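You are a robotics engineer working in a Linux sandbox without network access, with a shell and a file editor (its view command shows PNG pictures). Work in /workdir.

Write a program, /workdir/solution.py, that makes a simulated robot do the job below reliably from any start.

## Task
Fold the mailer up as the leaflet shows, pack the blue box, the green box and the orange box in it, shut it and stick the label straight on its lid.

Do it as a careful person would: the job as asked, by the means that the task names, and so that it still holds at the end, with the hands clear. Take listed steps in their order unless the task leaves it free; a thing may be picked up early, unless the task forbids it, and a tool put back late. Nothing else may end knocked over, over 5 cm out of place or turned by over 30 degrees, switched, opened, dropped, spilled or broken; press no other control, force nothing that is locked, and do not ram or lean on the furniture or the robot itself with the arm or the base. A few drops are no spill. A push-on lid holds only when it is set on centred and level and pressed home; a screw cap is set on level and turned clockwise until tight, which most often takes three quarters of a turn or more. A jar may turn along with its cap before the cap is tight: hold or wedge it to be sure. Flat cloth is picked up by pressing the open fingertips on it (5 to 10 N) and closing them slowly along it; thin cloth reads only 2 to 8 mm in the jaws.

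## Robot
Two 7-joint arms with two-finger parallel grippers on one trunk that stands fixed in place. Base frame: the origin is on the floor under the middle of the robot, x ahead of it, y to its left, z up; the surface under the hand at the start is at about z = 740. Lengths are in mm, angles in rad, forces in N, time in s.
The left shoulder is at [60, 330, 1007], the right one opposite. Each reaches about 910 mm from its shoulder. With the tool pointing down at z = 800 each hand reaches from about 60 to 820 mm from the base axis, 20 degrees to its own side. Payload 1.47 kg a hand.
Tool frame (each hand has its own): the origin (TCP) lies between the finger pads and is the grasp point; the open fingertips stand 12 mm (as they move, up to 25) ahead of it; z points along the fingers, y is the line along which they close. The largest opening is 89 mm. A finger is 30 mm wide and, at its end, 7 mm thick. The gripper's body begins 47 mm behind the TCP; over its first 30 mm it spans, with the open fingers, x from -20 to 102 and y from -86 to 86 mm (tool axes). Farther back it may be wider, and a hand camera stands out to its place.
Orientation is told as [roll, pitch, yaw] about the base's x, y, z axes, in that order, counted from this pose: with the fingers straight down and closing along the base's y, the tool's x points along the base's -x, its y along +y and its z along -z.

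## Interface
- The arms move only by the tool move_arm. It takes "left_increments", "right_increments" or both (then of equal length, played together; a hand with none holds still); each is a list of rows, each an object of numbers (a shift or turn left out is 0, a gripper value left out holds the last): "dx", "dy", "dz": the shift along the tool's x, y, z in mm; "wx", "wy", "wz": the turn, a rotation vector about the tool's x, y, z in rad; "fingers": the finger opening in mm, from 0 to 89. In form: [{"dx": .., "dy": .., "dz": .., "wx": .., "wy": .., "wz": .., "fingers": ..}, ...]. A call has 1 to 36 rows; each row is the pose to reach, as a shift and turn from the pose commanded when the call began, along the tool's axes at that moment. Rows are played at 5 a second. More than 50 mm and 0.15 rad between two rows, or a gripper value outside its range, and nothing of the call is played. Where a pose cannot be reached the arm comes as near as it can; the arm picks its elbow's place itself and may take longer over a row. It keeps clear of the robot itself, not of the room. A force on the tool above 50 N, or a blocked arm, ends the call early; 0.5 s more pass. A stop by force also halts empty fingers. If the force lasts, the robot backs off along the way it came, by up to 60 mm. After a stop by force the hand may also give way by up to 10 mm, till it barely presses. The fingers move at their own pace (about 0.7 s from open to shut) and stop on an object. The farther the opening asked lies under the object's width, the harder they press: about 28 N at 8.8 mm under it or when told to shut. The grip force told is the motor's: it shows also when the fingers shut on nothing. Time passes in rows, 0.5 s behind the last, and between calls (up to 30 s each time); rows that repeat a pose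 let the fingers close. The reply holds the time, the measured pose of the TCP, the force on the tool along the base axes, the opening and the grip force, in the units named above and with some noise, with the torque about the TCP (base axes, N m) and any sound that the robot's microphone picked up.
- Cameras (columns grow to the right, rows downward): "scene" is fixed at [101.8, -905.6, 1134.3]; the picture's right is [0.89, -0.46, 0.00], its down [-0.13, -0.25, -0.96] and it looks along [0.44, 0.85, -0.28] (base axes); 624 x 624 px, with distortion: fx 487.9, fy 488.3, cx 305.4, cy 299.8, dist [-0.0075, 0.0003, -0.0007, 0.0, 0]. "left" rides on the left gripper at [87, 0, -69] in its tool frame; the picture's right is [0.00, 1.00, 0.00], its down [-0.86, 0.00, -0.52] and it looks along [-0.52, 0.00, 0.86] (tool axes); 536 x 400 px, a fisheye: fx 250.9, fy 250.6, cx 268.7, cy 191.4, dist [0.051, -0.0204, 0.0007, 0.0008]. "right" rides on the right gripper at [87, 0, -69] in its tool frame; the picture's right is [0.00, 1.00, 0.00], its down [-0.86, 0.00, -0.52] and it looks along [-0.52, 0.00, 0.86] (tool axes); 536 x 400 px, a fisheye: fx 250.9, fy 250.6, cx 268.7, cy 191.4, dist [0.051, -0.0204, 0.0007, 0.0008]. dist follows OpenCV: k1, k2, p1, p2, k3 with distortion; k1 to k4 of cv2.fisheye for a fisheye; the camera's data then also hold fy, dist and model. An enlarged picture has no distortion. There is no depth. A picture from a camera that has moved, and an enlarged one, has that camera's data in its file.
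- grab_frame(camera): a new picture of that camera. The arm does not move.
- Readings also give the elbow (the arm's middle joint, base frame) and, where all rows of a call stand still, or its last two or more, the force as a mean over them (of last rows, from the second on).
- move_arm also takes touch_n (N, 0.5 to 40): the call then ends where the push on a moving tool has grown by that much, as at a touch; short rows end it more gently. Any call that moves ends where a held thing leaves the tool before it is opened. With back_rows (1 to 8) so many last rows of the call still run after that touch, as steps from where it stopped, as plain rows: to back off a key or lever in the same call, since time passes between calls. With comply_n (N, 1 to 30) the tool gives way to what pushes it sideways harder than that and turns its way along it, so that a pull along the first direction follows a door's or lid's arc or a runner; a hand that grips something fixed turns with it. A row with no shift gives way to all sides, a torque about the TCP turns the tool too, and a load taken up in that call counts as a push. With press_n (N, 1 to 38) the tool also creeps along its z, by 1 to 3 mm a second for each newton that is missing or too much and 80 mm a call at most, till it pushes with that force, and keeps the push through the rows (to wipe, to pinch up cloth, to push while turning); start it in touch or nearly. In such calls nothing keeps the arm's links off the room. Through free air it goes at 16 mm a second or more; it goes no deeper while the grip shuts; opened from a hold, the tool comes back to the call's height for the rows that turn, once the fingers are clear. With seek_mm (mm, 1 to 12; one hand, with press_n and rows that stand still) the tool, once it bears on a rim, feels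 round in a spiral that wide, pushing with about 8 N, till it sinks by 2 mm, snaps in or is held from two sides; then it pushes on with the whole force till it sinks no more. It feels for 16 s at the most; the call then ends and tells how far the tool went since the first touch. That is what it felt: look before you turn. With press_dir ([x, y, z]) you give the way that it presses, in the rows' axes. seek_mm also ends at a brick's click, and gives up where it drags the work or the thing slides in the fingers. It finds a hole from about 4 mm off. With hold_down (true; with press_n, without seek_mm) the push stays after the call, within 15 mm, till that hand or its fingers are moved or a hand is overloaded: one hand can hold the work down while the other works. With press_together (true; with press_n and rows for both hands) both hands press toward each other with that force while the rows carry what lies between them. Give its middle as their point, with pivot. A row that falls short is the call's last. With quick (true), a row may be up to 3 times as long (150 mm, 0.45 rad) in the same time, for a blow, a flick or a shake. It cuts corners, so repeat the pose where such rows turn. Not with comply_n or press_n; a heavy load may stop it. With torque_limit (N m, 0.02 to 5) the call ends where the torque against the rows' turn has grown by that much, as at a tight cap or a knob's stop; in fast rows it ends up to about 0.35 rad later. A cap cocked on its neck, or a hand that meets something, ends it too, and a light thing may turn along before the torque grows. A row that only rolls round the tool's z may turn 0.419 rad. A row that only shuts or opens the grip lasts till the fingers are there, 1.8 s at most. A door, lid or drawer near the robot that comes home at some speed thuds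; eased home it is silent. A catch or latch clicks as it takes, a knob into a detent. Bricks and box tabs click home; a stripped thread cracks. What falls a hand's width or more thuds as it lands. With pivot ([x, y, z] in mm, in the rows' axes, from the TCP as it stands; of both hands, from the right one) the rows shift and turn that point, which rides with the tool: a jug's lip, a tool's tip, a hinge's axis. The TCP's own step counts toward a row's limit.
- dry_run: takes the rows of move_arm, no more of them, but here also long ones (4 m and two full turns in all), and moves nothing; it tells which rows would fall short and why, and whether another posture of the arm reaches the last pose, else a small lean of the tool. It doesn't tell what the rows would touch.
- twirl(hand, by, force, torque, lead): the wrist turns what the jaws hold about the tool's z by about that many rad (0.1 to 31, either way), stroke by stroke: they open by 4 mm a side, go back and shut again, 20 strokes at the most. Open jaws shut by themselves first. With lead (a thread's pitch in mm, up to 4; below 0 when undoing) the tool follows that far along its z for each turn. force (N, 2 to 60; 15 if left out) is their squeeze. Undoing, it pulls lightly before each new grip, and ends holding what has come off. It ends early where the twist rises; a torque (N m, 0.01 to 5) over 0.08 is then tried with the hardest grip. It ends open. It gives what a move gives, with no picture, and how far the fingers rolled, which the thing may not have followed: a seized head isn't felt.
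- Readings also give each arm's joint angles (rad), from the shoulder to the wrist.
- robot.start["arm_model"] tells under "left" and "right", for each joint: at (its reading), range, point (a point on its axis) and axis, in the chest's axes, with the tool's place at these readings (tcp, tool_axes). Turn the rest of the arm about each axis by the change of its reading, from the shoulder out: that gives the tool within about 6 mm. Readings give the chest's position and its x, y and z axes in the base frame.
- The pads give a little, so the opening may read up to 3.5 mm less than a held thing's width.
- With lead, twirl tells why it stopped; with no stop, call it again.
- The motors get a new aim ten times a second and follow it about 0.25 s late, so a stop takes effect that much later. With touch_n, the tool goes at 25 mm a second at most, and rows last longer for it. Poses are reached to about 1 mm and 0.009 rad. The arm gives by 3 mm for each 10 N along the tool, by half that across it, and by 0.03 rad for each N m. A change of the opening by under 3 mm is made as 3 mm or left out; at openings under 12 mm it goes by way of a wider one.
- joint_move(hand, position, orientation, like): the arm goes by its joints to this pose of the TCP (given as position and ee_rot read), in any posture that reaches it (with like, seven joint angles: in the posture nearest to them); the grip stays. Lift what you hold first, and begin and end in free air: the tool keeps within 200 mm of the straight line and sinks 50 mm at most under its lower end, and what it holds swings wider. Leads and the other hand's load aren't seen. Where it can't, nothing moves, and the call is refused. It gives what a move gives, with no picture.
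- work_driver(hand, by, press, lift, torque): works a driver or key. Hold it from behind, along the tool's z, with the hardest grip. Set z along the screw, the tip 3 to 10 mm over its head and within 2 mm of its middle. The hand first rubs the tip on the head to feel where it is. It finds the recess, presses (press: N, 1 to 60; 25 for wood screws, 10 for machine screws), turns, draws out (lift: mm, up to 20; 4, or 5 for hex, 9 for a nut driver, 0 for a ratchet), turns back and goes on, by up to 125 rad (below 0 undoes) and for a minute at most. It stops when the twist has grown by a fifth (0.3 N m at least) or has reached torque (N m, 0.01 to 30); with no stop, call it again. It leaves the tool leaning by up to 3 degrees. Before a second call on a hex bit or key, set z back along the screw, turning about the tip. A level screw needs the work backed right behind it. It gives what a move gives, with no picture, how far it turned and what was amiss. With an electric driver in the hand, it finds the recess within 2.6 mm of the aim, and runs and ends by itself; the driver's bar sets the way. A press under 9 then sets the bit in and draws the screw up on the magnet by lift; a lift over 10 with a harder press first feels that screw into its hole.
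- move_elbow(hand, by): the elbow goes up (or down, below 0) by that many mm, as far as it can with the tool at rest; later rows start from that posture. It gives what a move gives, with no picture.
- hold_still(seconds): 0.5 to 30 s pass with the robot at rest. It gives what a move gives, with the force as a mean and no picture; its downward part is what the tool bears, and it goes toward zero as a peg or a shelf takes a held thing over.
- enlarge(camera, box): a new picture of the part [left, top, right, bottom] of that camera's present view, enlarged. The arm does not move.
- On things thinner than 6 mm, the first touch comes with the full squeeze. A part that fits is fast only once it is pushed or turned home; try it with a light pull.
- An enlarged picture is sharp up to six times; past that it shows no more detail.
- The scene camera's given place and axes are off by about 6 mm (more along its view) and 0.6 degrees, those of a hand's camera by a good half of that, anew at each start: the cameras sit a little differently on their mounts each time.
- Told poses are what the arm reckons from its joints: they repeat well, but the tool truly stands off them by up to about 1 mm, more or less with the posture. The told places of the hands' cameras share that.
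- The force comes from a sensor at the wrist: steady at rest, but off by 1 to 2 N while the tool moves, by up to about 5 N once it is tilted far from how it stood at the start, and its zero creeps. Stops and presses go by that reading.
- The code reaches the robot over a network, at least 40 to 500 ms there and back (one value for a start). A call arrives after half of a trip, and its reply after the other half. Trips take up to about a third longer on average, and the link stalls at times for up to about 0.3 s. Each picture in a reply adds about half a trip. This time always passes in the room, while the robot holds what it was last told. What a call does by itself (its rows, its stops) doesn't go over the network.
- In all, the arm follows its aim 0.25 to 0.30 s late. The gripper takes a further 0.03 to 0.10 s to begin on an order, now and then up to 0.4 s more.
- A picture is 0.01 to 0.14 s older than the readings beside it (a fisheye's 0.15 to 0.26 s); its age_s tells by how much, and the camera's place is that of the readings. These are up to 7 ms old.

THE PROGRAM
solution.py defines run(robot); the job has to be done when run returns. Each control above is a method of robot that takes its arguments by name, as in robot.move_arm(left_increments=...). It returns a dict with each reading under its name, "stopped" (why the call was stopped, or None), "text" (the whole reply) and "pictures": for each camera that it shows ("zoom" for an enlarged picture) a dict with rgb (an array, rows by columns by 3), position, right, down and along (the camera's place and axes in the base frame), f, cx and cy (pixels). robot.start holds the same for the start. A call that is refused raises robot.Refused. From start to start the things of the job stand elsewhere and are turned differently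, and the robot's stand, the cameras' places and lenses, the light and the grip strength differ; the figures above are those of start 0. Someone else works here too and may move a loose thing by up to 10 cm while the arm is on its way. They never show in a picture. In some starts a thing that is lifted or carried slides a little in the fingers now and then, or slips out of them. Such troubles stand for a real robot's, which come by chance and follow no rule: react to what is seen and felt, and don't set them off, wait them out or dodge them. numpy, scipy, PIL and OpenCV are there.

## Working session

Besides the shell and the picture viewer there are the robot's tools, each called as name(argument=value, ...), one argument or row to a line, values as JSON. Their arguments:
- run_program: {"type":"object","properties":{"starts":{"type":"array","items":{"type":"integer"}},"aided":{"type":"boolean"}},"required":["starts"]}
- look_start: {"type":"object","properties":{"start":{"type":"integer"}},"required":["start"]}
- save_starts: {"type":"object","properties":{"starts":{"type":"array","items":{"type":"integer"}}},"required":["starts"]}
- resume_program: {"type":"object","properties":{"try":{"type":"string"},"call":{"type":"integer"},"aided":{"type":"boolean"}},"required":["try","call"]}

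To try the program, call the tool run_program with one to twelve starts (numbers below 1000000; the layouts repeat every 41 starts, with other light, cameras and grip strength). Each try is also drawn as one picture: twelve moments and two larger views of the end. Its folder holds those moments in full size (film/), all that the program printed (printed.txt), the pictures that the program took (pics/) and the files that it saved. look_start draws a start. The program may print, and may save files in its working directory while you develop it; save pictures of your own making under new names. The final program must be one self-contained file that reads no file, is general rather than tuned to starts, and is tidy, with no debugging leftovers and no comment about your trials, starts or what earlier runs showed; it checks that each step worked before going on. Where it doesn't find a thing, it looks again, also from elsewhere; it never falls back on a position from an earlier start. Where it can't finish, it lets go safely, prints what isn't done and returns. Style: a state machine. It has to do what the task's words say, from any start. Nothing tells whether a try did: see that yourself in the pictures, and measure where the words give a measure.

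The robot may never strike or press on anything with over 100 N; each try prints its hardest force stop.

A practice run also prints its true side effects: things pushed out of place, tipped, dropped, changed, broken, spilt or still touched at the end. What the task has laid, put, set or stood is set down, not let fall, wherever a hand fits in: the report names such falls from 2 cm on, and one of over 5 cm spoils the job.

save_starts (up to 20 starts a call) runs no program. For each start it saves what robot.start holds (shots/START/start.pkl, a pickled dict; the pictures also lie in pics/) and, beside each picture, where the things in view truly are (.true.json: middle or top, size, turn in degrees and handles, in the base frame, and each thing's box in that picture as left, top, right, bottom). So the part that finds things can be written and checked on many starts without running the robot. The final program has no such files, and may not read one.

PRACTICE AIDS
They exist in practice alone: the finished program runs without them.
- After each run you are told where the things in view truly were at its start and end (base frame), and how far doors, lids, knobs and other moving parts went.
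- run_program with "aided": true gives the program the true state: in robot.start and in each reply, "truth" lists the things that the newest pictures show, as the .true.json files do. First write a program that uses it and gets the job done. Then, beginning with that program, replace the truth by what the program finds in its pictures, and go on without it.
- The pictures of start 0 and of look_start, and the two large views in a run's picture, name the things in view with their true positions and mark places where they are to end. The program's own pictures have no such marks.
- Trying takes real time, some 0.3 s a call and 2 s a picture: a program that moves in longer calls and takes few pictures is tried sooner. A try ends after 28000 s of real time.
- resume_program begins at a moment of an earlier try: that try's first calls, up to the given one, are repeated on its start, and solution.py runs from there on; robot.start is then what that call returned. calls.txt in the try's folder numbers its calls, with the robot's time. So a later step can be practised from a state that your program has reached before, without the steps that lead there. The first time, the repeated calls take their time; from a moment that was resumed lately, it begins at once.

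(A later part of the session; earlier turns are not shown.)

```bash
cd /workdir && cat dev/src/c_plan.py
```

```text
# ---------------------------------------------------------------- poses at the mailer, told for its right side

class Flap(NamedTuple):
    """A flap that lies flat: a point of its hinge, the bearing of its free edge, its length, the camera's turn."""
    hinge: tuple
    bearing: float
    length: float
    camera: float

    @property
    def out(self):
        return vec(cos(self.bearing), sin(self.bearing), 0)

    def along(self, angle):
        return self.out * cos(angle) + Z * sin(angle)

    def under(self, angle):
        return self.out * sin(angle) - Z * cos(angle)

    def hooked(self, angle, lean, bite):
        """An open finger's pad bears on the free edge."""
        return tips(vec(*self.hinge, 0) + self.along(angle) * (self.length - bite),
                    leaning(self.bearing, lean, self.camera), 70, self.out)

    def pushed(self, angle, lean):
        """The shut fingers bear on the underside."""
        R, low = leaning(self.bearing, lean, self.camera), self.lowest
        edge = vec(*self.hinge, 1.5) + self.along(angle) * self.length + 1.5 * self.under(angle)
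        depth = np.interp(angle, (low, low + 30), (14, 21))
        if angle + lean < 90:
            return tips(edge + depth * R[:, 2] + self.along(-lean) * np.interp(angle + lean, (45, 75), (8.5, 11.5)), R)
        return poke(edge - self.along(angle) * depth, self.under(angle), R)

    @property
    def lowest(self):
        """The angle from which shut fingers get under the edge."""
        return np.degrees(np.arcsin(19 / self.length))

    @property
    def handle(self):
        """The fingers hold the flap upright."""
        return tips(vec(*self.hinge, self.length - 23.5), aim(self.camera))


class Fold(NamedTuple):
    """How a flat flap is folded: card springs back, so it is bent far past the angle at which it is to rest."""
    flap: Flap
    bite: float
    leans: tuple
    bend: float
    dwell: float
    rest: float
    held_at: tuple
    holds: tuple


FOLDS = {'front': Fold(Flap((40, -51.5), -90, 71, 180), 10, (20, 8), 144, 8, 86, (-30, 30), ((135, 0), (90, 0), (180, 270))),
         'tuck': Fold(Flap((30, 222.1), 90, 64, 180), 10, (8,), 120, 0, 59, (-40, 160), ((225, 0), (225, 90), (270, 180))),
         'back ear': Fold(Flap((90, 81), 0, 47.5, 90), 6, (26,), 170, 2, 90, (-20, 20), ((180, 0), (180, 270)))}
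BACK_HINGE, LID_HINGE, TUCK_HINGE = vec(0, 51.5, 1.5), vec(0, 51.5, 72.4), vec(0, 51.5, 172.1)


def front_grip(angle):
    return tips(vec(40, -51.5 - 46 * cos(angle), 1.5 + 46 * sin(angle)), aim(180, 15, angle - 90))


def round_front_ear(angle, clear=1.5):
    """Upright shut fingers behind the ear of the standing front wall."""
    normal, R = vec(sin(angle), -cos(angle), 0), aim(90)
    return tips(vec(90 + 34 * cos(angle), -51.5 + 34 * sin(angle), 32) + normal * (clear - (FINGERS @ R.T @ normal).min()), R)


def tuck_grip(back):
    """The upright tuck flap as a handle for the lid and the back wall, which stand at an angle."""
    return FOLDS['tuck'].flap.handle.shift(0, 170.6 * (cos(back) - 1), 170.6 * sin(back))


def back_ear_grip(back):
    return tips(vec(90, 29, 26), aim(90, 0, -26)).about(BACK_HINGE, turn(X, back - 90))


def under_strip(x, z):
    return tips(vec(x, 12, z), aim(90, 35))


def behind_strip(angle):
    """Shut fingers raise the straight side strip."""
    point = vec(93.2 + 134 * cos(angle), 12, 1.5 + 134 * sin(angle))
    return tips(point + np.interp(angle, (10, 55), (16, 6)) * vec(sin(angle), 0, -cos(angle)), aim(90, 35, -26 * angle / 80))


def on_inner_wall(angle):
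    """Shut fingers bend the inner wall over the top of the upright outer wall."""
    normal = vec(cos(angle), 0, sin(angle))
    point = vec(93.2 - 6.7 * sin(angle / 2) - 48 * sin(angle), 12, 72.6 + 6.7 * cos(angle / 2) + 48 * cos(angle))
    return poke(point + 1.5 * normal, normal, aim(90, np.interp(angle, (0, 90), (35, 0)), -26))


def over_side(x, z, outer=97):
    """One pad on the inner wall, the other outside the outer wall."""
    return tips(vec(x, 16, z), aim(90, 0, -26), outer - x, -X)


def side_grip(y, z, lean):
    return tips(vec(90, y, z), aim(90, 0, -lean))


def behind_tuck(angle):
    along, normal = vec(0, -sin(angle), cos(angle)), vec(0, cos(angle), sin(angle))
    return stroke(TUCK_HINGE + 35 * X + 64 * along, along, normal, 16, aim(90, 10, -np.interp(angle, (30, 150), (0, 42))))


def behind_wing(angle, clear=0):
    along, normal = vec(cos(angle), -sin(angle), 0), vec(sin(angle), cos(angle), 0)
    return stroke(vec(82, 51.5, 125) + 61 * along + clear * normal, along, normal, 18, leaning(-30, 75, -30))


def on_rim(depth):
    return tips(vec(90.5, 22, 74 - depth), aim(90, 55), 30, -X)


def lid_point(angle, distance):
    """A point of the lid's outer face; the upright lid has the angle 0."""
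    return LID_HINGE + turn(X, angle) @ vec(0, 1.5, distance)


def behind_lid(point, lean, gap):
    return tips(point, aim(180, 0, lean), gap, Y)


def astride_lid(angle):
    """One pad on the lid, the other on the tuck flap, which is bent in so far that it clears the front wall."""
    on_lid = lid_point(angle, np.interp(angle, (0, 45), (78, 65)))
    on_tuck = LID_HINGE + turn(X, angle) @ (99.7 * Z + turn(X, 114) @ vec(0, 1.5, 40))
    span = on_lid - on_tuck
    return behind_lid(on_lid, -np.degrees(np.arctan2(span[2], span[1])), np.linalg.norm(span))


def on_lid(angle):
    return poke(lid_point(angle, 86), turn(X, angle) @ Y, aim(180, 0, -8))


# ---------------------------------------------------------------- poses at a box and at the label, in their frames

def box_grip(extents):
    """Across the box's width, near its top, leaning toward the camera so that the hand clears the upright lid."""
    return tips(vec(0, 0, extents[2] - 9), aim(0, -12), extents[1]).jaws(extents[1] - 4)


def label_grip(camera, swing):
    """On the label's overhanging end, from straight ahead or swung round in the plane of the pads."""
    R = turn(X, 70) @ turn(Y, swing) @ turn(Z, camera) @ DOWN
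    return tips(vec(0, -26 - 5 * abs(sin(swing)), LABEL_Z + 4), R)


# ---------------------------------------------------------------- room to work

PIVOT = vec(0, 45, 0)
BLANK = list(outlines({}).values())
BLANK_POINTS = np.vstack(BLANK)[::3]


def clearance(room, points):
    return lookup(room, ROOM.cells(np.atleast_2d(points)))


def work_place(room):
    """Where the blank is folded: lid away from the robot, within reach of both hands, with room beside the strips."""
    hands = sample_outline(rectangle(-350, 350, -95, 55), 15)[0]
    points = np.vstack([BLANK_POINTS, hands[hands[:, 0] > 0], hands * (0.8, 1, 1), (30, 330, 0)])
    places = [Frame(410, y, -90) for y in range(95, 250, 10)]
    return max(places, key=lambda place: min(clearance(room, place.points(points)).min(), 12) - place.y / 200)


def route(start, goal, room):
    """Frames that slide and turn the flat blank to a goal, well clear of everything fixed."""
    def frames(via, swing, shares):
        knots = np.c_[[ends[0], via, via, ends[1]], start.yaw + swing * vec(0, *shares, 1)]
        gone = np.r_[0, np.cumsum(np.linalg.norm(np.diff(knots, axis=0) * (1, 1, 4.5), axis=1) + 1e-3)]
        steps = np.linspace(0, gone[-1], int(gone[-1] / 30) + 2)
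        pivots = [Frame(*pivot) for pivot in zip(*(np.interp(steps, gone, column) for column in knots.T))]
        return [Frame(*pivot.points(-PIVOT)[:2], pivot.yaw) for pivot in pivots]

    def cost(path):
        points = np.array([frame.points(BLANK_POINTS) for frame in path])
        near = np.maximum(0, 30 - clearance(room, points).min(1))
        return len(path) + (near ** 2).sum() / 40 + np.maximum(0, points[..., 1].max() - 340) / 10

    ends = [frame.points(PIVOT)[:2] for frame in (start, goal)]
    short = wrap(goal.yaw - start.yaw)
    vias = [np.mean(ends, 0), *itertools.product(range(440, 561, 60), range(-40, 201, 60))]
    swings = [short, short - 360 * np.sign(short)] if abs(short) > 100 else [short]
    return min((frames(via, swing, shares) for via in vias for swing in swings
                for shares in ((0.5, 0.5), (0, 1), (0, 0), (1, 1), (0.2, 0.8))), key=cost)


def swept(path):
    """Distances from all that the blank and the fingers pass over on a route and at its end."""
    start, goal = path[0], path[-1]
    shapes = [frame.points(shape) for frame in path for shape in BLANK]
    shapes += [footprint(start, -75, 75, -165, 330), footprint(goal, -290, 290, -130, 125), footprint(goal, -140, 140, -165, 330)]
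    return distances(np.max([ROOM.paint([shape]) for shape in shapes], 0))


def parking_place(used, room, others, more):
    """A frame at which a box is out of the way and easy to take up again, if possible with room left for `more`."""
    def spread(places, count):
        for place in places:
            if not count or spread(places[(abs(places - place) >= (110, 70)).any(1)], count - 1) is not None:
                return place
        return None

    x, y, _ = np.moveaxis(ROOM.grid, -1, 0)
    regions = cv2.connectedComponents(((room > 20) & (x > 385)).astype(np.uint8))[1]
    table = regions == np.bincount(regions[(used == 0) & (regions > 0)]).argmax()
    free = table & (used > 12) & (ROOM.paint([box_footprint(*box, 26) for box in others]) == 0)
    fits = cv2.erode(free.astype(np.uint8), np.ones((9, 17), np.uint8)) & (np.hypot(x - 60, y - 330) < 680)
    places = ROOM.grid[::2, ::2][fits[::2, ::2] > 0][:, :2]
    places = places[np.argsort(np.linalg.norm(places - (600, 300), axis=1))]
    for count in range(more, -1, -1):
        place = spread(places, count)
        if place is not None:
            return Frame(*place, 0)
    raise Trouble('there is no room to put a box aside')
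```

```bash
cd /workdir && cat dev/src/d_job.py
```

```text
# ---------------------------------------------------------------- the job

SLOTS = {'green': 47, 'orange': -46, 'blue': 0}
LABEL_SPOT = Frame(20, 0, 0)
LID_Z = 72.0


class Job:
    """What is known about the things on the table, and the steps that work on them."""

    def __init__(self, robot):
        self.robot, self.hands = robot, Hands(robot)
        self.mounts = {hand: np.zeros(6) for hand in OTHER}
        self.mailer = self.label = self.room = self.goal = None
        self.angles, self.boxes, self.packed = {}, {}, []
        self.carrier = None

    # ------------------------------------------------------------ looking

    def view(self, hand):
        self.hands.go(hand, *[self.hands.at(hand)] * 2)
        picture = self.robot.grab_frame(camera=hand)['pictures'][hand]
        return View(picture, hand, self.hands.gap(hand), self.mounts[hand])

    def look(self, hand, target, bearing, elevation=60, distance=400):
        """A picture of a place on the table, from a bearing that counts from the robot toward the hand's side."""
        self.hands.fly(hand, self.hands.frame.into(eye(target, 180 + SIDE[hand] * bearing, elevation, distance)))
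        return self.view(hand)

    def measure(self, views, free=()):
        """Update the mailer's place and the `free` angles; tells whether the pictures show it well enough."""
        score, rough = spot_mailer(views, self.angles, self.mailer)
        frame, angles, support = fit_mailer(views, rough, self.angles, free)
        if score < 0.45 or support < 35:
            return False
        self.mailer = self.hands.frame = frame
        self.angles = angles
        return True

    def locate(self, hand, free=(), alone=True):
        """Find the mailer where it now is; the hands' poses count in its frame from here on."""
        if alone:
            self.retire(OTHER[hand])
        views = []
        for bearing in (70, 30, 110):
            target = self.mailer.points((0, 20, 30))
            views.append(self.look(hand, np.minimum(target, (540, 400, 30)), bearing))
            if self.measure(views, free):
                return views[-1]
        raise Trouble('the mailer does not show')

    def confirm(self, hand):
        """A last look from where the hand is, in case the mailer was moved."""
        before = self.mailer
        if self.measure([self.view(hand)]) and np.any(np.array(before.off(self.mailer)) > (8, 4)):
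            raise Trouble('the mailer has moved')

    def find_box(self, name, views, area=Map(200, 850, -500, 650, 2)):
        error, *found = min((spot_box(view, name, area) for view in views), key=lambda spot: spot[0])
        if error < 2.6:
            self.boxes[name] = found
        return error < 2.6

    def seek_box(self, name):
        """Look for a box round its last place, then all over the table."""
        last = [self.boxes[name][0].origin] if name in self.boxes else []
        for target in (*last, *[vec(x, y, 0) for y in (300, 60, -200) for x in (560, 380)]):
            hand = 'left' if target[1] > -60 else 'right'
            self.retire(OTHER[hand])
            if self.find_box(name, [self.look(hand, np.minimum(target, (640, 460, 0)), 0, 75, 380)]):
                return
        raise Trouble(f'the {name} box does not show')

    def find_label(self, views, area=Map(200, 850, -600, 300, 2)):
        for view in views:
            label = spot_label(view, area)
            if label:
                self.label = label
                return True
        return False

    def seek_label(self):
        """Look for the label round its last place, then all over the table."""
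        last = [self.label.origin] if self.label else []
        for target in (*last, *[vec(x, y, 0) for y in (-400, -200, 0) for x in (560, 360)]):
            for bearing, elevation in ((0, 80), (-60, 65)):
                if self.find_label([self.look('right', target + LABEL_Z * Z, bearing, elevation, 320)]):
                    return
        raise Trouble('the label does not show')

    # ------------------------------------------------------------ small moves

    def retire(self, hand):
        rest = REST._replace(p=REST.p * (1, SIDE[hand], 1))
        if np.linalg.norm(self.hands.aim[hand].p - rest.p) > 10:
            self.hands.fly(hand, self.hands.frame.into(rest))

    def easiest(self, options):
        """Of options (hand, path, ...), the one that its arm follows best, or None if all are out of reach."""
        cost, best = min(((self.hands.effort(*option[:2])[0], i) for i, option in enumerate(options)))
        return options[best] if cost < 8 else None

    def pinch(self, hand, least, most, what):
        if not least < self.hands.grip(hand, 0) < most:
            raise Trouble(f'the fingers have missed the {what}')

    def take(self, hand, pose, opening, thickness, what, *later):
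        """Come in along the fingers and grip card."""
        self.hands.fly(hand, pose.jaws(opening).back(80), pose, *later)
        self.hands.go(hand, pose.jaws(opening))
        self.pinch(hand, thickness - 2, thickness + 3, what)

    def release(self, hand, opening, distance=70):
        self.hands.grip(hand, opening)
        self.hands.go(hand, self.hands.at(hand).back(distance))

    def let_go(self):
        """Set down what is carried, open the fingers and lift both hands clear."""
        hands = self.hands
        for hand in OTHER:
            try:
                if hand == self.carrier:
                    hands.go(hand, hands.at(hand).up(8 - hands.at(hand).p[2]), step=5, touch_n=4)
                if hands.at(hand).p[2] < 250:
                    self.release(hand, min(hands.gap(hand) + 20, 89), 40)
                hands.go(hand, *[hands.over(hand, hands.at(hand), z) for z in (130, TRAVEL_Z)])
            except Trouble:
                continue
        self.carrier = None

    # ------------------------------------------------------------ making room

    def survey(self):
        """Find all things, correct the cameras' mounts on the blank's outline and map the free table."""
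        for mount in self.mounts.values():
            mount[:] = 0
        views = [self.view(hand) for hand in OTHER]
        for side, hand in HAND.items():
            self.retire(OTHER[hand])
            views.append(self.look(hand, vec(380, -200 * side, 0), 0, 88, 440))
            centre = np.minimum(spot_mailer(views, {})[1].points(PIVOT), (500, 300, 0))
            views += [self.look(hand, centre, bearing, 70, 430) for bearing in (-60, 90)]
        score, rough = spot_mailer(views, {})
        self.mailer = fit_mailer(views, rough, {}, calibrate=True)[0]
        singles = [fit_mailer([view], self.mailer, {}) for view in views[2:]]
        if score < 0.6 or sum(support > 60 and self.mailer.off(frame)[0] < 3 for frame, _, support in singles) < 5:
            raise Trouble('the pictures do not agree on the blank')
        for name in BOXES:
            if not self.find_box(name, views):
                self.seek_box(name)
        if not self.find_label(views[1:5]):
            self.retire('left')
            self.seek_label()
        loose = [self.mailer.points(shape) for shape in BLANK] + [box_footprint(*box) for box in self.boxes.values()]
        self.room = distances(obstacles(views, loose, self.label))
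        self.goal = work_place(self.room)

    def clear(self):
        """Put aside the boxes that lie where the blank has to go."""
        used = swept(route(self.mailer, self.goal, self.room))
        blocking = [name for name, box in self.boxes.items() if clearance(used, box_outline(*box)).min() < 9]
        if not blocking:
            return None
        name = max(blocking, key=lambda name: self.boxes[name][0].x)
        others = [box for other, box in self.boxes.items() if other != name]
        place = parking_place(used, self.room, others, len(blocking) - 1)
        self.hands.frame = TABLE
        self.carry(name, place, 30)
        self.boxes[name][0] = place
        return 'again'

    def carry(self, name, place, height, tilt=0, detour=0):
        """Lift a box by that height and set it down at a frame, tilted about its length, coming in from its side."""
        hands = self.hands

        def grips():
            frame, extents = self.boxes[name]
            return [hands.frame.into(frame._replace(yaw=frame.yaw + flip).out(box_grip(extents))) for flip in (0, 180)]

        def way(grip):
            extents = self.boxes[name][1]
            down = place.out(box_grip(extents).about(vec(0, 0, 0), turn(X, tilt)).up(extents[1] / 2 * abs(sin(tilt))))
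            return [grip, grip.up(height), down.shift(np.sign(grip.p[0]) * detour, 0, height), down.up(height), down]

        for _ in range(4):
            options = [(hand, way(grip)) for hand in OTHER for grip in grips()]
            best = self.easiest(options)
            if not best:
                raise Trouble(f'the {name} box is out of reach')
            hand, path = best
            self.retire(OTHER[hand])
            hands.fly(hand, hands.over(hand, path[0], 135).jaws(89), *path)
            x, y, _ = self.boxes[name][0]
            if not self.find_box(name, [self.view(hand)], Map(x - 170, x + 170, y - 170, y + 170, 1.5)):
                self.seek_box(name)
                continue
            grip = min(grips(), key=lambda grip: between(grip, path[0], 1, 0.01))
            if between(grip, path[0], 25, 0.4) == 1:
                break
        else:
            raise Trouble(f'the {name} box does not stay in view')
        width = self.boxes[name][1][1]
        hands.go(hand, grip.up(40).jaws(width + 16))
        hands.go(hand, grip.jaws(width + 16), step=10)
        if not width - 3.7 < hands.grip(hand, grip.gap) < width + 3:
            raise Trouble(f'the fingers have missed the {name} box')
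        self.carrier = hand
        _, lifted, *over, down = way(grip)
        for poses in ([lifted], over):
            hands.go(hand, *poses, step=25, angle=0.1)
            if hands.reply[hand + '_finger_force'] < 4:
                self.carrier = None
                raise Trouble(f'the {name} box has slipped from the fingers')
        hands.go(hand, down.up(22), down.up(22))
        hands.go(hand, down.up(-4), step=3, touch_n=2.5)
        self.carrier = None
        hands.grip(hand, width + 7)
        hands.go(hand, hands.at(hand).back(40), hands.at(hand).back(40).above(130))
        return hand

    # ------------------------------------------------------------ folding

    def plan_fold(self, name, sides):
        """The easiest way to fold a flat flap: who works and who holds where. None if it is out of reach."""
        fold, ways = FOLDS[name], []
        flap = fold.flap
        for holder, side, (bearing, camera) in itertools.product(OTHER, sides, fold.holds):
            hold = tips(vec(*fold.held_at, 3), leaning(bearing, 25, camera)).on(side)
            cost, posture = self.hands.effort(holder, [hold])
            for lean in fold.leans if cost < 8 else ():
                path = [pose.on(side) for pose in (
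                    flap.hooked(0, 3.5, -6), flap.hooked(58, min(lean, 14), 6),
                    flap.pushed(flap.lowest, lean).shift(*10 * flap.out), flap.pushed(fold.bend, lean))]
                total = cost + self.hands.effort(OTHER[holder], path, posture)[0] - lean / 30
                ways.append((total, len(ways), holder, hold, side, lean, path))
        return min(ways)[2:] if ways and min(ways)[0] < 8 else None

    def fold(self, name, panel, way):
        """Hold the blank down, lift a flap's edge with one pad, then bend the flap over with shut fingers."""
        holder, hold, side, lean, path = way
        hands, worker, fold = self.hands, OTHER[holder], FOLDS[name]
        flap = fold.flap

        def go(*poses, **options):
            hands.go(worker, *[pose.on(side) for pose in poses], **options)

        self.retire(worker)
        hands.fly(holder, hold.up(25))
        hands.press(holder, hold, 26)
        hands.fly(worker, hands.over(worker, path[0], 190), *path)
        self.confirm(worker)
        level = np.clip(hands.feel(worker, path[0]), -2.5, 2.5) - 0.5

        def hooked(angle, bite):
            return flap.hooked(angle, np.interp(angle, (0, 58), (3.5, min(lean, 14))), bite).up(level)

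        go(*[hooked(0, bite) for bite in (-6, -2, 2, 1 + fold.bite / 2, fold.bite, fold.bite)],
           *[hooked(angle, np.interp(angle, (24, 60), (fold.bite, min(fold.bite - 1, 6))))
             for angle in (*range(3, 25, 3), *range(30, 58, 6), 58)], step=8)
        start = flap.pushed(flap.lowest, lean).shift(*10 * flap.out)
        go(hooked(48, 3), hooked(38, -10), hooked(38, -12).up(22), *[start.up(45)] * 3, start)
        go(*[flap.pushed(angle, lean) for angle in np.arange(flap.lowest, fold.bend, 8)],
           *[flap.pushed(fold.bend, lean)] * (2 + 5 * fold.dwell), step=12)
        go(*[flap.pushed(angle, lean) for angle in np.linspace(fold.bend, fold.rest - 8, 6)],
           flap.pushed(fold.rest - 8, lean).shift(*8 * flap.out).up(60))
        hands.go(worker, hands.over(worker, path[0], 190))
        bare = self.view(worker)
        hands.go(holder, hold.up(15), hold.up(100))
        place = hands.frame.points(vec(*flap.hinge, 0) * (side, 1, 1) + flap.out * (side, 1, 1) * (flap.length - 12))
        if lookup(bare.card, bare.project(place + np.mgrid[-6:7:3, -6:7:3, 0:1].reshape(3, -1).T)).mean() > 0.7:
            raise Trouble(f'the {panel} flap still lies flat')
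        self.angles[panel] = fold.rest

    def fold_ends(self):
        """Fold up the front wall and the tuck flap, and use the first as a handle to bring the blank to its work place."""
        self.locate('left')
        in_place = np.all(np.array(self.mailer.off(self.goal)) < (14, 5))
        if self.angles and not in_place:
            self.haul(min(self.angles))
            return 'again'
        for name in ('front', 'tuck'):
            way = name not in self.angles and self.plan_fold(name, (1, -1))
            if way:
                self.fold(name, name, way)
                return None if len(self.angles) == 2 and in_place else 'again'
        if len(self.angles) < 2:
            raise Trouble('the blank is out of reach')
        return None

    def grab_flap(self, hand, name, side, *later):
        """Catch a half-raised flap between the fingers and hold it upright."""
        flap = FOLDS[name].flap
        slant = 0.7 * (flap.length - 25) * cos(self.angles[name]) * flap.out
        ways = [flap.handle.shift(*slant * k).up(-4 * k).jaws(gap).on(side) for k, gap in ((1, 66), (1, 50), (0.5, 30), (0, 12))]
        self.hands.fly(hand, ways[0].up(150), ways[0], *later)
        self.confirm(hand)
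        self.hands.go(hand, *ways)
        self.pinch(hand, 1, 6, name + ' flap')

    def haul(self, name):
        """Slide the blank along its route by an upright flap, as far as one grip will do."""
        path, handle = route(self.mailer, self.goal, self.room), FOLDS[name].flap.handle.up(1.5)
        for count in (len(path), len(path) * 2 // 3 + 1, len(path) // 3 + 1):
            best = self.easiest([(hand, [self.mailer.into(frame.out(handle.on(side))) for frame in path[:count]], side)
                                 for hand in OTHER for side in (1, -1)])
            if best:
                break
        else:
            raise Trouble('no hand can slide the blank')
        hand, poses, side = best
        self.retire(OTHER[hand])
        self.grab_flap(hand, name, side, *poses)
        self.hands.go(hand, *poses, step=14, angle=0.06)
        self.mailer = path[count - 1]
        self.release(hand, 60)

    def fold_back_ear(self, side):
        self.locate(HAND[side])
        way = self.plan_fold('back ear', (side,))
        if not way:
            raise Trouble('the ear is out of reach')
        self.fold('back ear', HAND[side] + ' back ear', way)

    def hold_front(self, side, angle):
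        self.take(HAND[side], front_grip(83).on(side), 40, 3, 'front wall')
        self.hands.go(HAND[side], front_grip(angle).up(-2.5).on(side))

    def fold_front_ear(self, side):
        """One hand holds the front wall, a finger of the other sweeps its ear round."""
        hands, worker = self.hands, HAND[side]
        self.locate(worker)
        self.retire(worker)
        self.hold_front(-side, 86)
        start, *sweep = [pose.on(side) for pose in (round_front_ear(0, 20), *map(round_front_ear, range(0, 166, 15)))]
        hands.fly(worker, start.up(110), start, *sweep)
        hands.go(worker, start, *sweep, *sweep[-1:] * 10, step=7)
        hands.go(worker, *[round_front_ear(angle, 3).on(side) for angle in range(150, 60, -15)],
                 round_front_ear(70, 5).up(90).on(side))
        self.angles[worker + ' front ear'] = 90
        hands.go(OTHER[worker], front_grip(83).on(-side))
        self.release(OTHER[worker], 30)

    def raise_back(self):
        """Raise the back wall by the tuck flap, then take it over by its left ear. The left hand keeps it upright."""
        hands = self.hands
        self.locate('left')
        self.retire('left')
        self.hold_front(1, 91)
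        if self.angles.get('back', 0) < 20:
            arc = [tuck_grip(angle).on(-1) for angle in np.linspace(0, 90, 23)]
            self.grab_flap('left', 'tuck', -1, *arc)
            bent = [arc[-1].about(TUCK_HINGE, turn(X, -angle)) for angle in range(0, 36, 5)]
            hands.go('left', *arc, *bent, *bent[-1:] * 20, *bent[::-1], *arc[:11:-1])
            self.angles.update(back=40, tuck=10)
            hands.grip('left', 30)
            hands.go('left', hands.at('left').shift(0, -10, 45))
        self.locate('left', ('back', 'lid', 'tuck'), alone=False)
        arc = [back_ear_grip(angle).on(-1) for angle in np.linspace(self.angles['back'], 91, 12)]
        self.take('left', arc[0], 36, 3, 'back ear', arc[-1])
        hands.go('left', *arc, arc[-1].up(-1))
        self.angles.update(front=89, back=90, lid=0)
        hands.go('right', front_grip(86))
        self.release('right', 24, 45)
        self.roll_side(1)

    def roll_side(self, side):
        """Roll a side strip over the ears and press its tab home, while the other hand holds the far side."""
        hands, worker, holder = self.hands, HAND[side], HAND[-side]
        held, clicks = hands.at(holder), hands.clicks

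        def go(*poses, **options):
            hands.go(worker, *[pose.on(side) for pose in poses], **options)

        def tilt(*angles):
            return [held.about(vec(-93.2 * side, 0, 0), turn(Y, -side * angle)) for angle in angles]

        hands.fly(worker, *[pose.on(side) for pose in (
            under_strip(255, 28), behind_strip(50), behind_strip(80), on_inner_wall(85), over_side(84, 14))])
        hands.go(holder, *tilt(3, 6, 9, 11, 11))
        go(under_strip(229, 26), step=8)
        hands.go(holder, *tilt(8, 5, 2, 0), held.up(-2))
        go(*map(behind_strip, range(20, 81, 4)), *map(on_inner_wall, (*range(0, 86, 10), 85)))
        x, _, z = on_inner_wall(85).back(-reach(0)).p
        go(*[over_side(x, z, x + gap) for gap in (10, 20, 30, 40, 50, 60, 60)], *[over_side(x, z, x + 60) for z in (78, 72, 66)],
           *[over_side(*point) for point in ((42, 58), (45, 50), (50, 42), (55, 36), (60, 32), (65, 30), (70, 28))],
           *[over_side(x, 28, 96) for x in (75, 80, 84, 85, 85)], side_grip(16, 27, 26))
        self.angles.update({worker + ' outer': 90, worker + ' top': 90, worker + ' inner': 90})
        self.pinch(worker, 7, 13, 'side wall')
        hands.grip(worker, 14)
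        for z in range(24, 11, -2):
            go(side_grip(16, z, 26).jaws(14))
            if hands.force(worker)[2] > (15 if hands.clicks > clicks else 34):
                break
        go(side_grip(16, 40, 26).jaws(14))
        self.release(holder, 30)
        self.release(worker, 26)
        if hands.clicks == clicks:
            raise Trouble(f'the {worker} tab has not clicked home')

    def fold_left_side(self):
        self.locate('left')
        self.retire('left')
        self.take('right', side_grip(16, 44, 26), 28, 9, 'side wall')
        self.hands.go('right', side_grip(16, 42, 26))
        self.roll_side(-1)

    # ------------------------------------------------------------ packing and shutting

    def slide_tray(self):
        """Bring the tray to where the hands can lean toward the robot."""
        self.locate('left')
        places = [Frame(460, y, -90) for y in range(30, 81, 10)]
        goal = max(places, key=lambda place: min(clearance(self.room, place.points((93, 0, 0)))[0], 110) - place.y / 200)
        grip = side_grip(-8, 50, 21).on(-1)
        end = self.mailer.into(goal.out(grip.up(1)))
        self.take('left', grip, 30, 9, 'side wall', end)
        self.hands.go('left', grip.up(1), end, step=12, angle=0.05)
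        self.mailer = goal
        self.release('left', 26)

    def pack(self, name):
        self.locate('left')
        self.carry(name, Frame(SLOTS[name], 0, 90), 95, np.sign(SLOTS[name]) * -18, 270)
        self.packed.append(name)

    def hold_side(self, side):
        self.locate(HAND[-side])
        self.retire(HAND[-side])
        grip = side_grip(-10, 53, 35).on(side)
        self.take(HAND[side], grip, 30, 9, 'side wall')
        self.hands.go(HAND[side], grip.up(-5))

    def fold_tuck(self):
        """Bend the tuck flap in only so far that it still springs against the front wall and holds the lid shut."""
        self.hold_side(-1)
        start, sweep = behind_tuck(0).shift(0, 14, 0), [behind_tuck(angle) for angle in range(6, 119, 8)]
        self.hands.fly('right', start.up(40), *sweep)
        self.hands.go('right', start, *sweep, *sweep[-1:] * 3, *sweep[:3:-1], behind_tuck(40).up(60))
        self.angles['tuck'] = 55
        self.retire('right')
        self.fold_wing(1, held=True)

    def fold_wing(self, side, held=False):
        hands, worker = self.hands, HAND[side]
        if not held:
            self.hold_side(-side)
        start, sweep = behind_wing(0, 12), [behind_wing(angle).on(side) for angle in range(0, 171, 10)]
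        hands.fly(worker, start.shift(90, 0, 60).on(side), *sweep[::4])
        hands.go(worker, start.shift(40, 0, 0).on(side), start.on(side), *sweep, *[behind_wing(170, -6).on(side)] * 12)
        away = behind_wing(80, 10).back(60)
        hands.go(worker, *sweep[:7:-1], away.on(side), away.shift(60, 0, 80).on(side))
        self.angles[worker + ' wing'] = 92
        hands.go(OTHER[worker], hands.at(OTHER[worker]).up(5))
        self.release(OTHER[worker], 26)

    def shut(self):
        """Lead lid and tuck flap down between two pads while the other hand bears on the rim, then press the lid home."""
        hands = self.hands
        self.locate('left')
        self.retire('left')
        hands.fly('right', on_rim(0).back(70), on_rim(0))
        hands.go('right', on_rim(-20), on_rim(-4))
        hands.go('right', on_rim(8), step=3)
        down = [behind_lid(vec(0, 55, z), 8, gap) for z, gap in (*[(z, 36) for z in range(225, 169, -5)], (165, 38), (160, 39))]
        lead = [astride_lid(angle) for angle in (*range(0, 51, 5), 53, 56, 59, 62)]
        follow = [behind_lid(lid_point(angle, 65), -lean, gap) for angle, lean, gap in (
            (62, 28, 55), (62, 20, 70), (66, 17, 70), (70, 15, 70), (75, 13, 70), (80, 12, 70), (84, 12, 70))]
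        hands.fly('left', *[pose.on(-1) for pose in (down[0], lead[0], lead[-1], follow[-1])])
        hands.go('left', *[pose.on(-1) for pose in (*down, *lead, *follow, follow[-1].up(40))])
        self.angles.update(lid=90, tuck=90)
        hands.go('right', on_rim(-30), on_rim(-30).back(60))
        hands.grip('left', 0)
        hands.go('left', *[pose.on(-1) for pose in (
            on_lid(80).up(15), *map(on_lid, (80, 84, 88, 92)), *[on_lid(92).up(-4)] * 25, on_lid(92).up(80))])

    # ------------------------------------------------------------ the label

    def stick_label(self):
        """Take the label by its free end, lay its far end on the lid, press that down and wipe the rest on."""
        hands = self.hands
        self.locate('left')
        self.retire('left')
        self.seek_label()
        lay = [(0, 6, 86), (0, 6, 42), (0, 6, 36), (0, 4, 30), (0, 2, 24), (0, 1, 19)]

        def way(grip):
            taken = [grip.back(55).up(-8), grip.back(25).up(-4), grip, grip.shift(0, -2, 16), grip.shift(0, -6, 46), grip.shift(0, -24, 100)]
            return ([hands.frame.into(self.label.out(pose)) for pose in taken]
                    + [LABEL_SPOT.out(grip.shift(*step)) for step in lay])

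        options = []
        for hand, camera, swing in itertools.product(OTHER, (0, 180), (0, 30, -30, 55, -55)):
            path = way(label_grip(camera, swing))
            wrist = np.array([path[0].back(distance).p for distance in range(0, 260, 20)])
            if np.maximum(abs(wrist[:, :2]) - (95, 55), 0).max(1).min() > 65:
                options.append((hand, [path[0].above(), *path], abs(swing) / 40))
        costs = [hands.effort(hand, path)[0] + dislike for hand, path, dislike in options]
        hand, (_, *path), _ = options[int(np.argmin(costs))]
        helper = OTHER[hand]
        self.retire(helper)
        hands.fly(hand, path[0].jaws(16).up(25), *path)
        hands.go(hand, *[pose.jaws(16) for pose in path[:3]], step=12)
        self.pinch(hand, 0.15, 3, 'label')
        self.carrier = hand
        hands.go(hand, *path[3:6], step=5)
        hands.go(hand, *path[6:8], step=20, angle=0.1)
        hands.go(hand, *path[8:], step=3)

        def dab(y, z):
            return LABEL_SPOT.out(tips(vec(0, y, z), aim(0, -10, 5)).on(SIDE[hand]))

        hands.fly(helper, dab(18, LID_Z + 30), dab(-28, LID_Z))
        hands.go(helper, dab(18, LID_Z + 4), dab(18, LID_Z - 3), step=3)
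        self.carrier = None
        hands.grip(hand, 10)
        last = path[-1].jaws(10)
        hands.go(hand, last.shift(0, -9, 2), last.shift(0, -25, 5), step=3)
        hands.go(hand, last.shift(0, -55, 27), last.shift(0, -55, 120))
        hands.go(helper, dab(-28, LID_Z - 4), dab(30, LID_Z - 3), dab(30, LID_Z + 40), step=5)
        for hand in OTHER:
            self.retire(hand)


# ---------------------------------------------------------------- the state machine

STATES = {
    'survey the table': (Job.survey,),
    'make room': (Job.clear,),
    'fold the front wall and the tuck flap': (Job.fold_ends,),
    'fold the right back ear': (Job.fold_back_ear, 1),
    'fold the left back ear': (Job.fold_back_ear, -1),
    'fold the right front ear': (Job.fold_front_ear, 1),
    'fold the left front ear': (Job.fold_front_ear, -1),
    'raise the back wall and lock the right side': (Job.raise_back,),
    'lock the left side': (Job.fold_left_side,),
    'slide the tray out': (Job.slide_tray,),
    'pack the green box': (Job.pack, 'green'),
    'pack the orange box': (Job.pack, 'orange'),
    'pack the blue box': (Job.pack, 'blue'),
    'fold in the tuck flap and the right wing': (Job.fold_tuck,),
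    'fold in the left wing': (Job.fold_wing, -1),
    'shut the lid': (Job.shut,),
    'stick the label on': (Job.stick_label,),
}


def work(job, state):
    """Run the states from this one on. A step returns None when it is done, 'again', or the state to go back to."""
    order = list(STATES)
    visits, failures = dict.fromkeys(order, 0), dict.fromkeys(order, 0)
    while state:
        step, *arguments = STATES[state]
        visits[state] += 1
        try:
            outcome = step(job, *arguments)
        except Trouble as trouble:
            print(f'Trying to {state}: {trouble}.')
            job.let_go()
            failures[state] += 1
            outcome = 'again'
        if outcome is None:
            state = dict(zip(order, order[1:])).get(state)
        elif failures[state] > 3 or visits[state] > 12:
            print('Not done: ' + ', '.join(order[order.index(state):]) + '.')
            return
        elif outcome != 'again':
            state = outcome


def run(robot):
    work(Job(robot), next(iter(STATES)))
```

```bash
cd /workdir && cat dev/dbg.py; cat dev/mock.py; cat dev/g2.py; cat dev/src.py; cat dev/last.sh; ls dev; ls dev/extra.py
```

```text
# ---- debugging wrapper (not part of the final program)
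import builtins, time as _time, traceback, pickle
_log = open('log.txt', 'w'); _tr = open('trace.txt', 'w')
def log(*a): builtins.print(*a, file=_log, flush=True); builtins.print('##', *a, file=_tr, flush=True)
def print(*a): log('PRINT', *a); builtins.print(*a)
def r1(v): return np.round(np.array(v, float), 1).tolist()
def r0(v): return np.round(np.array(v, float)).astype(int).tolist()
class Spy:
    def __init__(s, robot, n=0): s.r = robot; s.n = n; s.truth = {}; s.seen = []; s.t = 0; s.job = None; s.peak = 0; s.scene = (robot.start.get('pictures') or {}).get('scene'); s.note(robot.start)
    def note(s, r):
        s.t = r.get('time_s', s.t)
        if r.get('truth'):
            s.seen = [t['name'] for t in r['truth']]; s.truth.update({t['name']: t for t in r['truth']})
    def __getattr__(s, k):
        f = getattr(s.r, k)
        if k in ('start', 'Refused'): return f
        def call(*a, **o):
            s.n += 1
            try: r = f(*a, **o)
            except s.r.Refused as e: log('  REFUSED #%d' % s.n, k, str(e)[:150]); raise
            s.note(r)
            if k in ('move_arm', 'joint_move', 'hold_still'):
                notes = [l for l in r['text'].split('\n') if l and not l.startswith(('left_', 'right_', 'chest', 'time_s', 'stops so far')) and 'allow a turn' not in l]
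                F = s.job.hands.frame if s.job else TABLE; w = [fr.name + ':%d' % fr.lineno for fr in traceback.extract_stack() if fr.name in dir(Job)][-1:]
                builtins.print('#%d t%.0f' % (s.n, s.t), k[0], *w, *['%s%s p%s F%s g%.1f/%.0f' % (h[0], '*' if h + '_increments' in o or o.get('hand') == h else '', r1(F.local(np.array(r[h + '_position']) - TABLE_Z * Z)), r0(F.R.T @ r[h + '_contact_force']), r[h + '_finger_gap'], r[h + '_finger_force']) for h in ('left', 'right')], *notes, file=_tr, flush=True)
                s.peak = max(s.peak, *[np.linalg.norm(r[h + '_contact_force']) for h in OTHER])
                if notes and 'as was asked' not in str(r['stopped']) and 'left the tool' not in str(r['stopped']): log('  NOTE #%d' % s.n, k, *w, str(notes)[:200])
            return r
        return call
    def angles(s):
        sh = lambda n: ''.join(w[0] for w in n.split()[1:]) if n != 'mailer lid' else 'lid'
        return ' '.join('%s=%.0f' % (sh(n), s.truth[n]['now']) for n in sorted(s.seen) if 'now' in s.truth[n] and abs(s.truth[n]['now']) > 2.5)
    def frame(s, n='mailer'):
        m = s.truth.get(n); return Frame(*m['centre'][:2], m['yaw']) if n in s.seen else None
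    def zoom(s, p, half=170):
        if s.scene is None: s.scene = s.grab_frame(camera='scene')['pictures']['scene']
        c = s.scene; d = p + TABLE_Z * Z - c['position']; z = d @ c['along']; u = vec(d @ c['right'], d @ c['down']) * c['f'] / z + (c['cx'], c['cy'])
        h = min(300, half * c['f'] / z); u = np.clip(u, h, 623 - h)
        s.enlarge(camera='scene', box=[int(u[0] - h), int(u[1] - h), int(u[0] + h), int(u[1] + h)])
_spot, _fit, _last = spot_mailer, fit_mailer, {}
def spot_mailer(*a, **o): r = _spot(*a, **o); _last['score'] = r[0]; return r
def fit_mailer(*a, **o): r = _fit(*a, **o); _last['n'] = r[2]; return r
_measure = Job.measure
def measure(job, views, free=(), **o):
    ok = _measure(job, views, free, **o); s = job.robot; t = s.frame()
    builtins.print('## look #%d' % s.n, ok, '%.2f' % _last['score'], _last['n'], 'err', t and r1([*t.local(job.mailer.origin)[:2], wrap(job.mailer.yaw - t.yaw)]), {k: round(job.angles.get(k, 0)) for k in free} or '', s.angles(), file=_tr, flush=True)
    if not ok or free or (t and (t.off(job.mailer)[0] > 2.5 or t.off(job.mailer)[1] > 1.6)): log('  look #%d' % s.n, ok, '%.2f' % _last['score'], _last['n'], t and r1([*t.local(job.mailer.origin)[:2], wrap(job.mailer.yaw - t.yaw)]), {k: round(job.angles.get(k, 0)) for k in free} or '', s.angles() if free else '')
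    return ok
Job.measure = measure
STOP = None; ZOOM = True
class Halt(Exception): pass
def _wrap(name, f):
    def g(job, *a):
        s = job.robot; s.peak = 0
        if name == STOP: raise Halt()
        pickle.dump((name, {k: v for k, v in job.__dict__.items() if k not in ('robot', 'hands')}, job.hands.aim, job.hands.frame), open('state%03d.pkl' % s.n, 'wb'), fix_imports=False) if 0 else open('state%03d.txt' % s.n, 'w').write(repr((name, dump(job))))
        n0 = s.n
        try: return f(job, *a)
        finally:
            if ZOOM and job.mailer and f not in (Job.survey, Job.clear): s.zoom(job.mailer.points((0, 40, 50)), 220)
            log('%s #%d-%d t%.0f F%.0f' % (name[-22:], n0, s.n, s.t, s.peak), s.angles(), r0(s.frame() or job.mailer or 0))
    return g
def dump(job):
    import zlib, base64
    L = lambda f: f and [float(v) for v in f]
    return dict(mounts={h: m.tolist() for h, m in job.mounts.items()}, mailer=L(job.mailer), label=L(job.label), goal=L(job.goal), angles={k: float(v) for k, v in job.angles.items()},
                boxes={k: (L(f), e.tolist()) for k, (f, e) in job.boxes.items()}, packed=job.packed,
                room=None if job.room is None else base64.b64encode(zlib.compress(np.packbits(job.room == 0).tobytes())).decode(), gaps={h: float(job.hands.aim[h].gap) for h in OTHER})
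def restore(job, d):
    import zlib, base64
    for h in OTHER: job.mounts[h][:] = d['mounts'][h]; job.hands.aim[h] = job.hands.aim[h].jaws(d['gaps'][h])
    for k in ('mailer', 'label', 'goal'): setattr(job, k, d[k] and Frame(*d[k]))
    job.angles, job.packed = d['angles'], d['packed']; job.boxes = {k: [Frame(*f), np.array(e)] for k, (f, e) in d['boxes'].items()}
    sh = ROOM.grid.shape[:2]
    if d['room']: job.room = distances(np.unpackbits(np.frombuffer(zlib.decompress(base64.b64decode(d['room'])), np.uint8))[:sh[0] * sh[1]].reshape(sh))
RESUME = None
def run(robot):
    for k, (f, *a) in list(STATES.items()): STATES[k] = (_wrap(k, f), *a)
    spy = Spy(robot, RESUME[0] if RESUME else 0); job = spy.job = Job(spy); state = next(iter(STATES))
    if RESUME: state = RESUME[1]; restore(job, RESUME[2])
    try: work(job, state)
    except Halt: pass
    except Exception: log(traceback.format_exc()[-900:])
    log('END t%.0f #%d' % (spy.t, spy.n), {n.split()[0]: r0([*spy.frame().local(vec(*spy.truth[n]['centre']) - TABLE_Z * Z), wrap(spy.truth[n]['yaw'] - spy.frame().yaw)]) for n in spy.seen if n.endswith(' box') or n == 'label'} if spy.frame() else '')
"""kinematic dry run of the whole job: python mock.py [-c] starts..."""
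import sys, traceback
from src import *
import src as M, g2
from multiprocessing import Pool
CHECK='-c' in sys.argv
class Mock:
    class Refused(Exception): pass
    def __init__(s,n):
        s.start=start(n); s.q={h:np.array(s.start[h+'_joint angles']) for h in OTHER}; s.g={h:89. for h in OTHER}; s.t=0; s.n=0; s.out=[]; s.job=None; s.seen=set()
        s.P={h:s.fk(h) for h in OTHER}
    def mir(s,h,q): return q if h=='right' else Pose(MIRROR@q.p,MIRROR@q.R@MIRROR,q.gap)
    def fk(s,h): p,R,_,_=chain(s.q[h][None]); return s.mir(h,Pose(p[0],R[0],0))
    def reply(s,text=''):
        r={'text':text,'stopped':None}; s.n+=1
        for h in OTHER:
            q=s.P[h]; r.update({h+'_position':q.p+TABLE_Z*Z,h+'_ee_rot':Rotation.from_matrix(q.R@DOWN).as_euler('xyz'),h+'_finger_gap':s.g[h],h+'_finger_force':20,h+'_contact_force':np.zeros(3),h+'_joint angles':s.q[h].tolist()})
        return r
    def where(s): return ([fr.name+':%d'%fr.lineno for fr in traceback.extract_stack() if fr.name in dir(Job) and fr.name not in('go','take','release','look','view','retire','locate')] or ['?'])[-1]
    def say(s,key,*a):
        if key not in s.seen: s.seen.add(key); s.out.append(' '.join(map(str,(*key,*a))))
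    def move_arm(s,**o):
        base=dict(s.P); rows={h:o[h+'_increments'] for h in OTHER if h+'_increments' in o}; n=len(next(iter(rows.values()))); assert 1<=n<=36
        for i in range(n):
            for h,v in rows.items():
                r=v[i]; b=base[h]; q=Pose(b.p+b.R@vec(r['dx'],r['dy'],r['dz']),b.R@Rotation.from_rotvec([r['wx'],r['wy'],r['wz']]).as_matrix(),r['fingers'])
                assert between(s.P[h],q,50,0.15)==1
                Q,e=solve(s.q[h][None],s.mir(h,q),5); s.q[h]=Q[0]; s.P[h]=q; s.g[h]=r['fingers']
                if e[0]>3: s.say((s.where(),h,'short'),round(e[0]),np.round(Q[0],1))
            a,b=balls(s.q['right'][None])[0],balls(s.q['left'][None])[0]@MIRROR; D=np.linalg.norm(a[:,None]-b,axis=-1)-RADII[:,None]-RADII
            if D[:14].min()<10 or D[:,:14].min()<10: s.say((s.where(),'arms'),round(D.min()))
            if CHECK and (i%2 or i==n-1):
                PP={h:s.P[h]._replace(gap=s.g[h]) for h in OTHER}
                if np.linalg.norm(PP['left'].p-PP['right'].p)<330 and g2.apart(*PP.values())<15: s.say((s.where(),'hands'),g2.apart(*PP.values()))
                for h in rows:
                    if PP[h].p[2]<300 and s.job.mailer:
                        for c in g2.chk(s.job.mailer.into(PP[h]),s.job.angles,lim=3):
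                            if c[:2] not in('f+','f-') or '-f' in sys.argv: s.say((s.where(),h[0],c.split()[0]))
        s.t+=n*.2+.7; return s.reply()
    def joint_move(s,hand,position,like,orientation):
        q=Pose(np.array(position)-TABLE_Z*Z,Rotation.from_euler('xyz',orientation).as_matrix()@DOWN,0); Q,e=solve(np.array([like]),s.mir(hand,q),10)
        if e[0]>2: raise s.Refused()
        s.q[hand]=Q[0]; s.P[hand]=q; s.t+=4; s.jm=getattr(s,'jm',0)+1; return s.reply()
class V: card=np.zeros((4,4)); project=staticmethod(lambda p:p[...,:2])
def one(n):
    t=truth(n); F=lambda k:Frame(*t[k]['centre'][:2],t[k]['yaw']); r=Mock(n); r.start=r.reply(); job=r.job=Job(r); H=job.hands
    def survey(j):
        j.mailer=F('mailer'); j.label=F('label'); j.boxes={b:[F(b+' box'),BOXES[b][0]] for b in BOXES}
        j.room=distances(ROOM.paint([footprint(j.label,-38,38,-38,115)])|(ROOM.grid[...,0]<180)|(ROOM.grid[...,0]>880)|(ROOM.grid[...,1]>560)); j.goal=work_place(j.room)
    def measure(*a,**o): H.frame=job.mailer; return True
    STATES['survey the table']=(survey,); job.view=lambda h:V; job.measure=measure; job.find_box=job.find_label=lambda *a:True
    def pinch(h,a,b,w): H.grip(h,0); H.clicks+=1
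    job.pinch=pinch; H.press=lambda h,p,f:H.go(h,p); H.feel=lambda h,p:H.go(h,p)*0; H.force=lambda h:vec(0,0,20*(r.where().startswith('roll')))
    g=H.grip; H.grip=lambda h,x:g(h,x)+(3 if r.where().startswith('carry') else 0)
    M.print=lambda *a:r.out.append(' '.join(a)); t0=time.time()
    try: run=M.work(job,'survey the table')
    except Exception: r.out.append(traceback.format_exc()[-700:])
    return '%d t%.0f n%d jm%d cpu%.0f  '%(n,r.t,r.n,r.jm,time.time()-t0)+'; '.join(r.out)
if __name__=='__main__':
    S=[int(a) for a in sys.argv[1:] if a[0]!='-'] or range(40)
    with Pool(2) as p:
        for x in p.imap(one,S): print(x,flush=True)
from src import *
import geo
NAME={'front':'fw','back':'bw','lid':'lid','tuck':'tf'}
for h in 'rl':
    for a,b in (('front ear','fe'),('back ear','be'),('wing','lw'),('outer','ow'),('top','wt'),('inner','iw')): NAME[{'r':'right ','l':'left '}[h]+a]=h+b
def chk(q,ang,other=None,lim=8,skip=()): return geo.check(tuple(q),{NAME.get(k,k):v for k,v in ang.items()},other and tuple(other),lim,skip)
def apart(a,b):
    A=np.vstack(list(geo.hand(tuple(a)).values()))[::2]; B=np.vstack(list(geo.hand(tuple(b)).values()))[::2]
    return round(geo.cKDTree(A).query(B)[0].min())
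import glob
def source(): return ''.join(open(f).read() for f in sorted(glob.glob('/workdir/dev/src/*.py')))
exec(source())
import json, pickle, time
from PIL import Image
from truth import truth, start
def pic(path):
    c=json.load(open(path.replace('.png','.json'))); c['rgb']=np.array(Image.open(path).convert('RGB'))
    for k in ('position','right','down','along','dist'): c[k]=np.array(c[k])
    return c
def r1(v): return np.round(np.array(v,float),1).tolist()
def save(ims,cols,path='/workdir/dev/o.png'):
    ims=list(ims)
    while len(ims)%cols: ims.append(ims[0]*0)
    Image.fromarray(np.vstack([np.hstack(ims[i:i+cols]) for i in range(0,len(ims),cols)]).astype(np.uint8)).save(path)
#!/bin/bash
d=$(ls -d /workdir/runs/* | sort -V | tail -1); echo $d; cat $d/log.txt | cut -c1-${1:-220}
cam.py
dbg.py
e1.py
e10.py
e11.py
e12.py
e13.py
e14.py
e15.py
e16.py
e17.py
e18.py
e19.py
e2.py
e20.py
e21.py
e3.py
e4.py
e5.py
e6.py
e7.py
e8.py
e9.py
g2.py
geo.py
geo0.py
keep.py
kin.py
kin2.py
last.sh
lib0.py
lib1.py
m.png
m_r0.png
m_r1.png
m_s0.png
m_s1.png
mk.sh
mock.py
mont.py
o.png
ob.pkl
s1.py
s2.py
s3.py
s4.py
s5.py
s6.py
s7.py
src
src.py
t1.py
t10.py
t11.py
t12.py
t13.py
t14.py
t15.py
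t16.py
t2.py
t3.py
t4.py
t5.py
t6.py
t7.py
t8.py
t9.py
truth.py
v1.py
v2.py
v3.py
v4.py
v5.py
v6.py
v7.pyls: cannot access 'dev/extra.py': No such file or directory
```

```bash
cd /workdir && cat dev/t16.py; cat dev/e20.py | head -80
```

```text
from src import *
from multiprocessing import Pool
class Fake:
    def __init__(s,n): s.start=start(n)
def one(n):
    t=truth(n); L=Frame(*t['label']['centre'][:2],t['label']['yaw']); H=Hands(Fake(n)); M=H.frame=Frame(460,30,-90); R=[]
    for hand,cam,sw in itertools.product(OTHER,(0,180),(0,30,-30,50,-50)):
        g=label_grip(cam,sw); pick=[M.into(L.out(q)) for q in (g.back(55),g,g.shift(0,-24,100))]; lay=[LABEL_SPOT.out(g.shift(*d)) for d in ((0,6,86),(0,1,19),(0,-54,50),(0,-54,140))]
        wrist=np.array([pick[0].back(d).p for d in range(0,260,20)]); near=np.maximum(abs(wrist[:,:2])-(95,55),0).max(1).min()
        c=H.effort(hand,pick+lay)[0]
        if c<6: R.append((round(c+abs(sw)/30,1),hand[0],cam,sw,round(c,1),int(near)))
        elif H.effort(hand,pick)[0]<3: R.append((9,hand[0],cam,sw,'pick only',int(near)))
    R=[r for r in R if r[-1]>65]; R.sort(key=lambda r:r[0]); return n,[int(v) for v in L],*[' '.join(map(str,r[1:])) for r in R[:3]]
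with Pool(2) as p:
    for r in p.imap(one,range(40)): print(*r,sep=' | ')
def run(robot):
    b=B(robot,333); b.frame((456,10),-90); b.cmd['right']=jaw(b.cmd['right'],0); b.truth['label']={}
    pin=lambda y,z,g,be=20,x=20:P((x,y,z),aim(180,0,be-90),g)
    b.go('right',pin(-20,106,0),step=15); peek(b,'left',106)
    b.go('right',pin(-20,100,0),pin(-22,94,0),step=3); b.show('right'); peek(b,'left',94)
    b.go('right',pin(-24,88,0),pin(-25,83,0),step=3); b.show('right'); peek(b,'left',83); b.zoom((20,0,80),80)
    dab=lambda x,y,z:P((x,y,z),aim(0,-10,5),0)
    b.jump('left',dab(20,18,100)); b.go('left',dab(20,18,76),dab(20,18,69),step=3); b.show('left'); b.zoom((20,0,80),80); lab(b)
    b.grip('right',10); b.show('right'); b.zoom((20,0,80),80); lab(b)
    b.go('right',pin(-34,85,10),step=3); b.show('right'); b.zoom((20,0,80),80); lab(b)
    b.go('right',pin(-50,88,10),step=3); b.show('right'); b.zoom((20,0,80),80); lab(b)
    b.go('right',pin(-80,110,10)); b.go('right',pin(-60,200,10,45,150)); b.zoom((20,0,80),80); lab(b)
    b.go('left',dab(20,-28,68),step=5); b.show('left'); b.go('left',dab(20,-28,110)); b.zoom((20,0,80),80); lab(b)
    q=viewpose((20,0,72),150,25,190); b.jump('left',q); peek(b,'left')
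```

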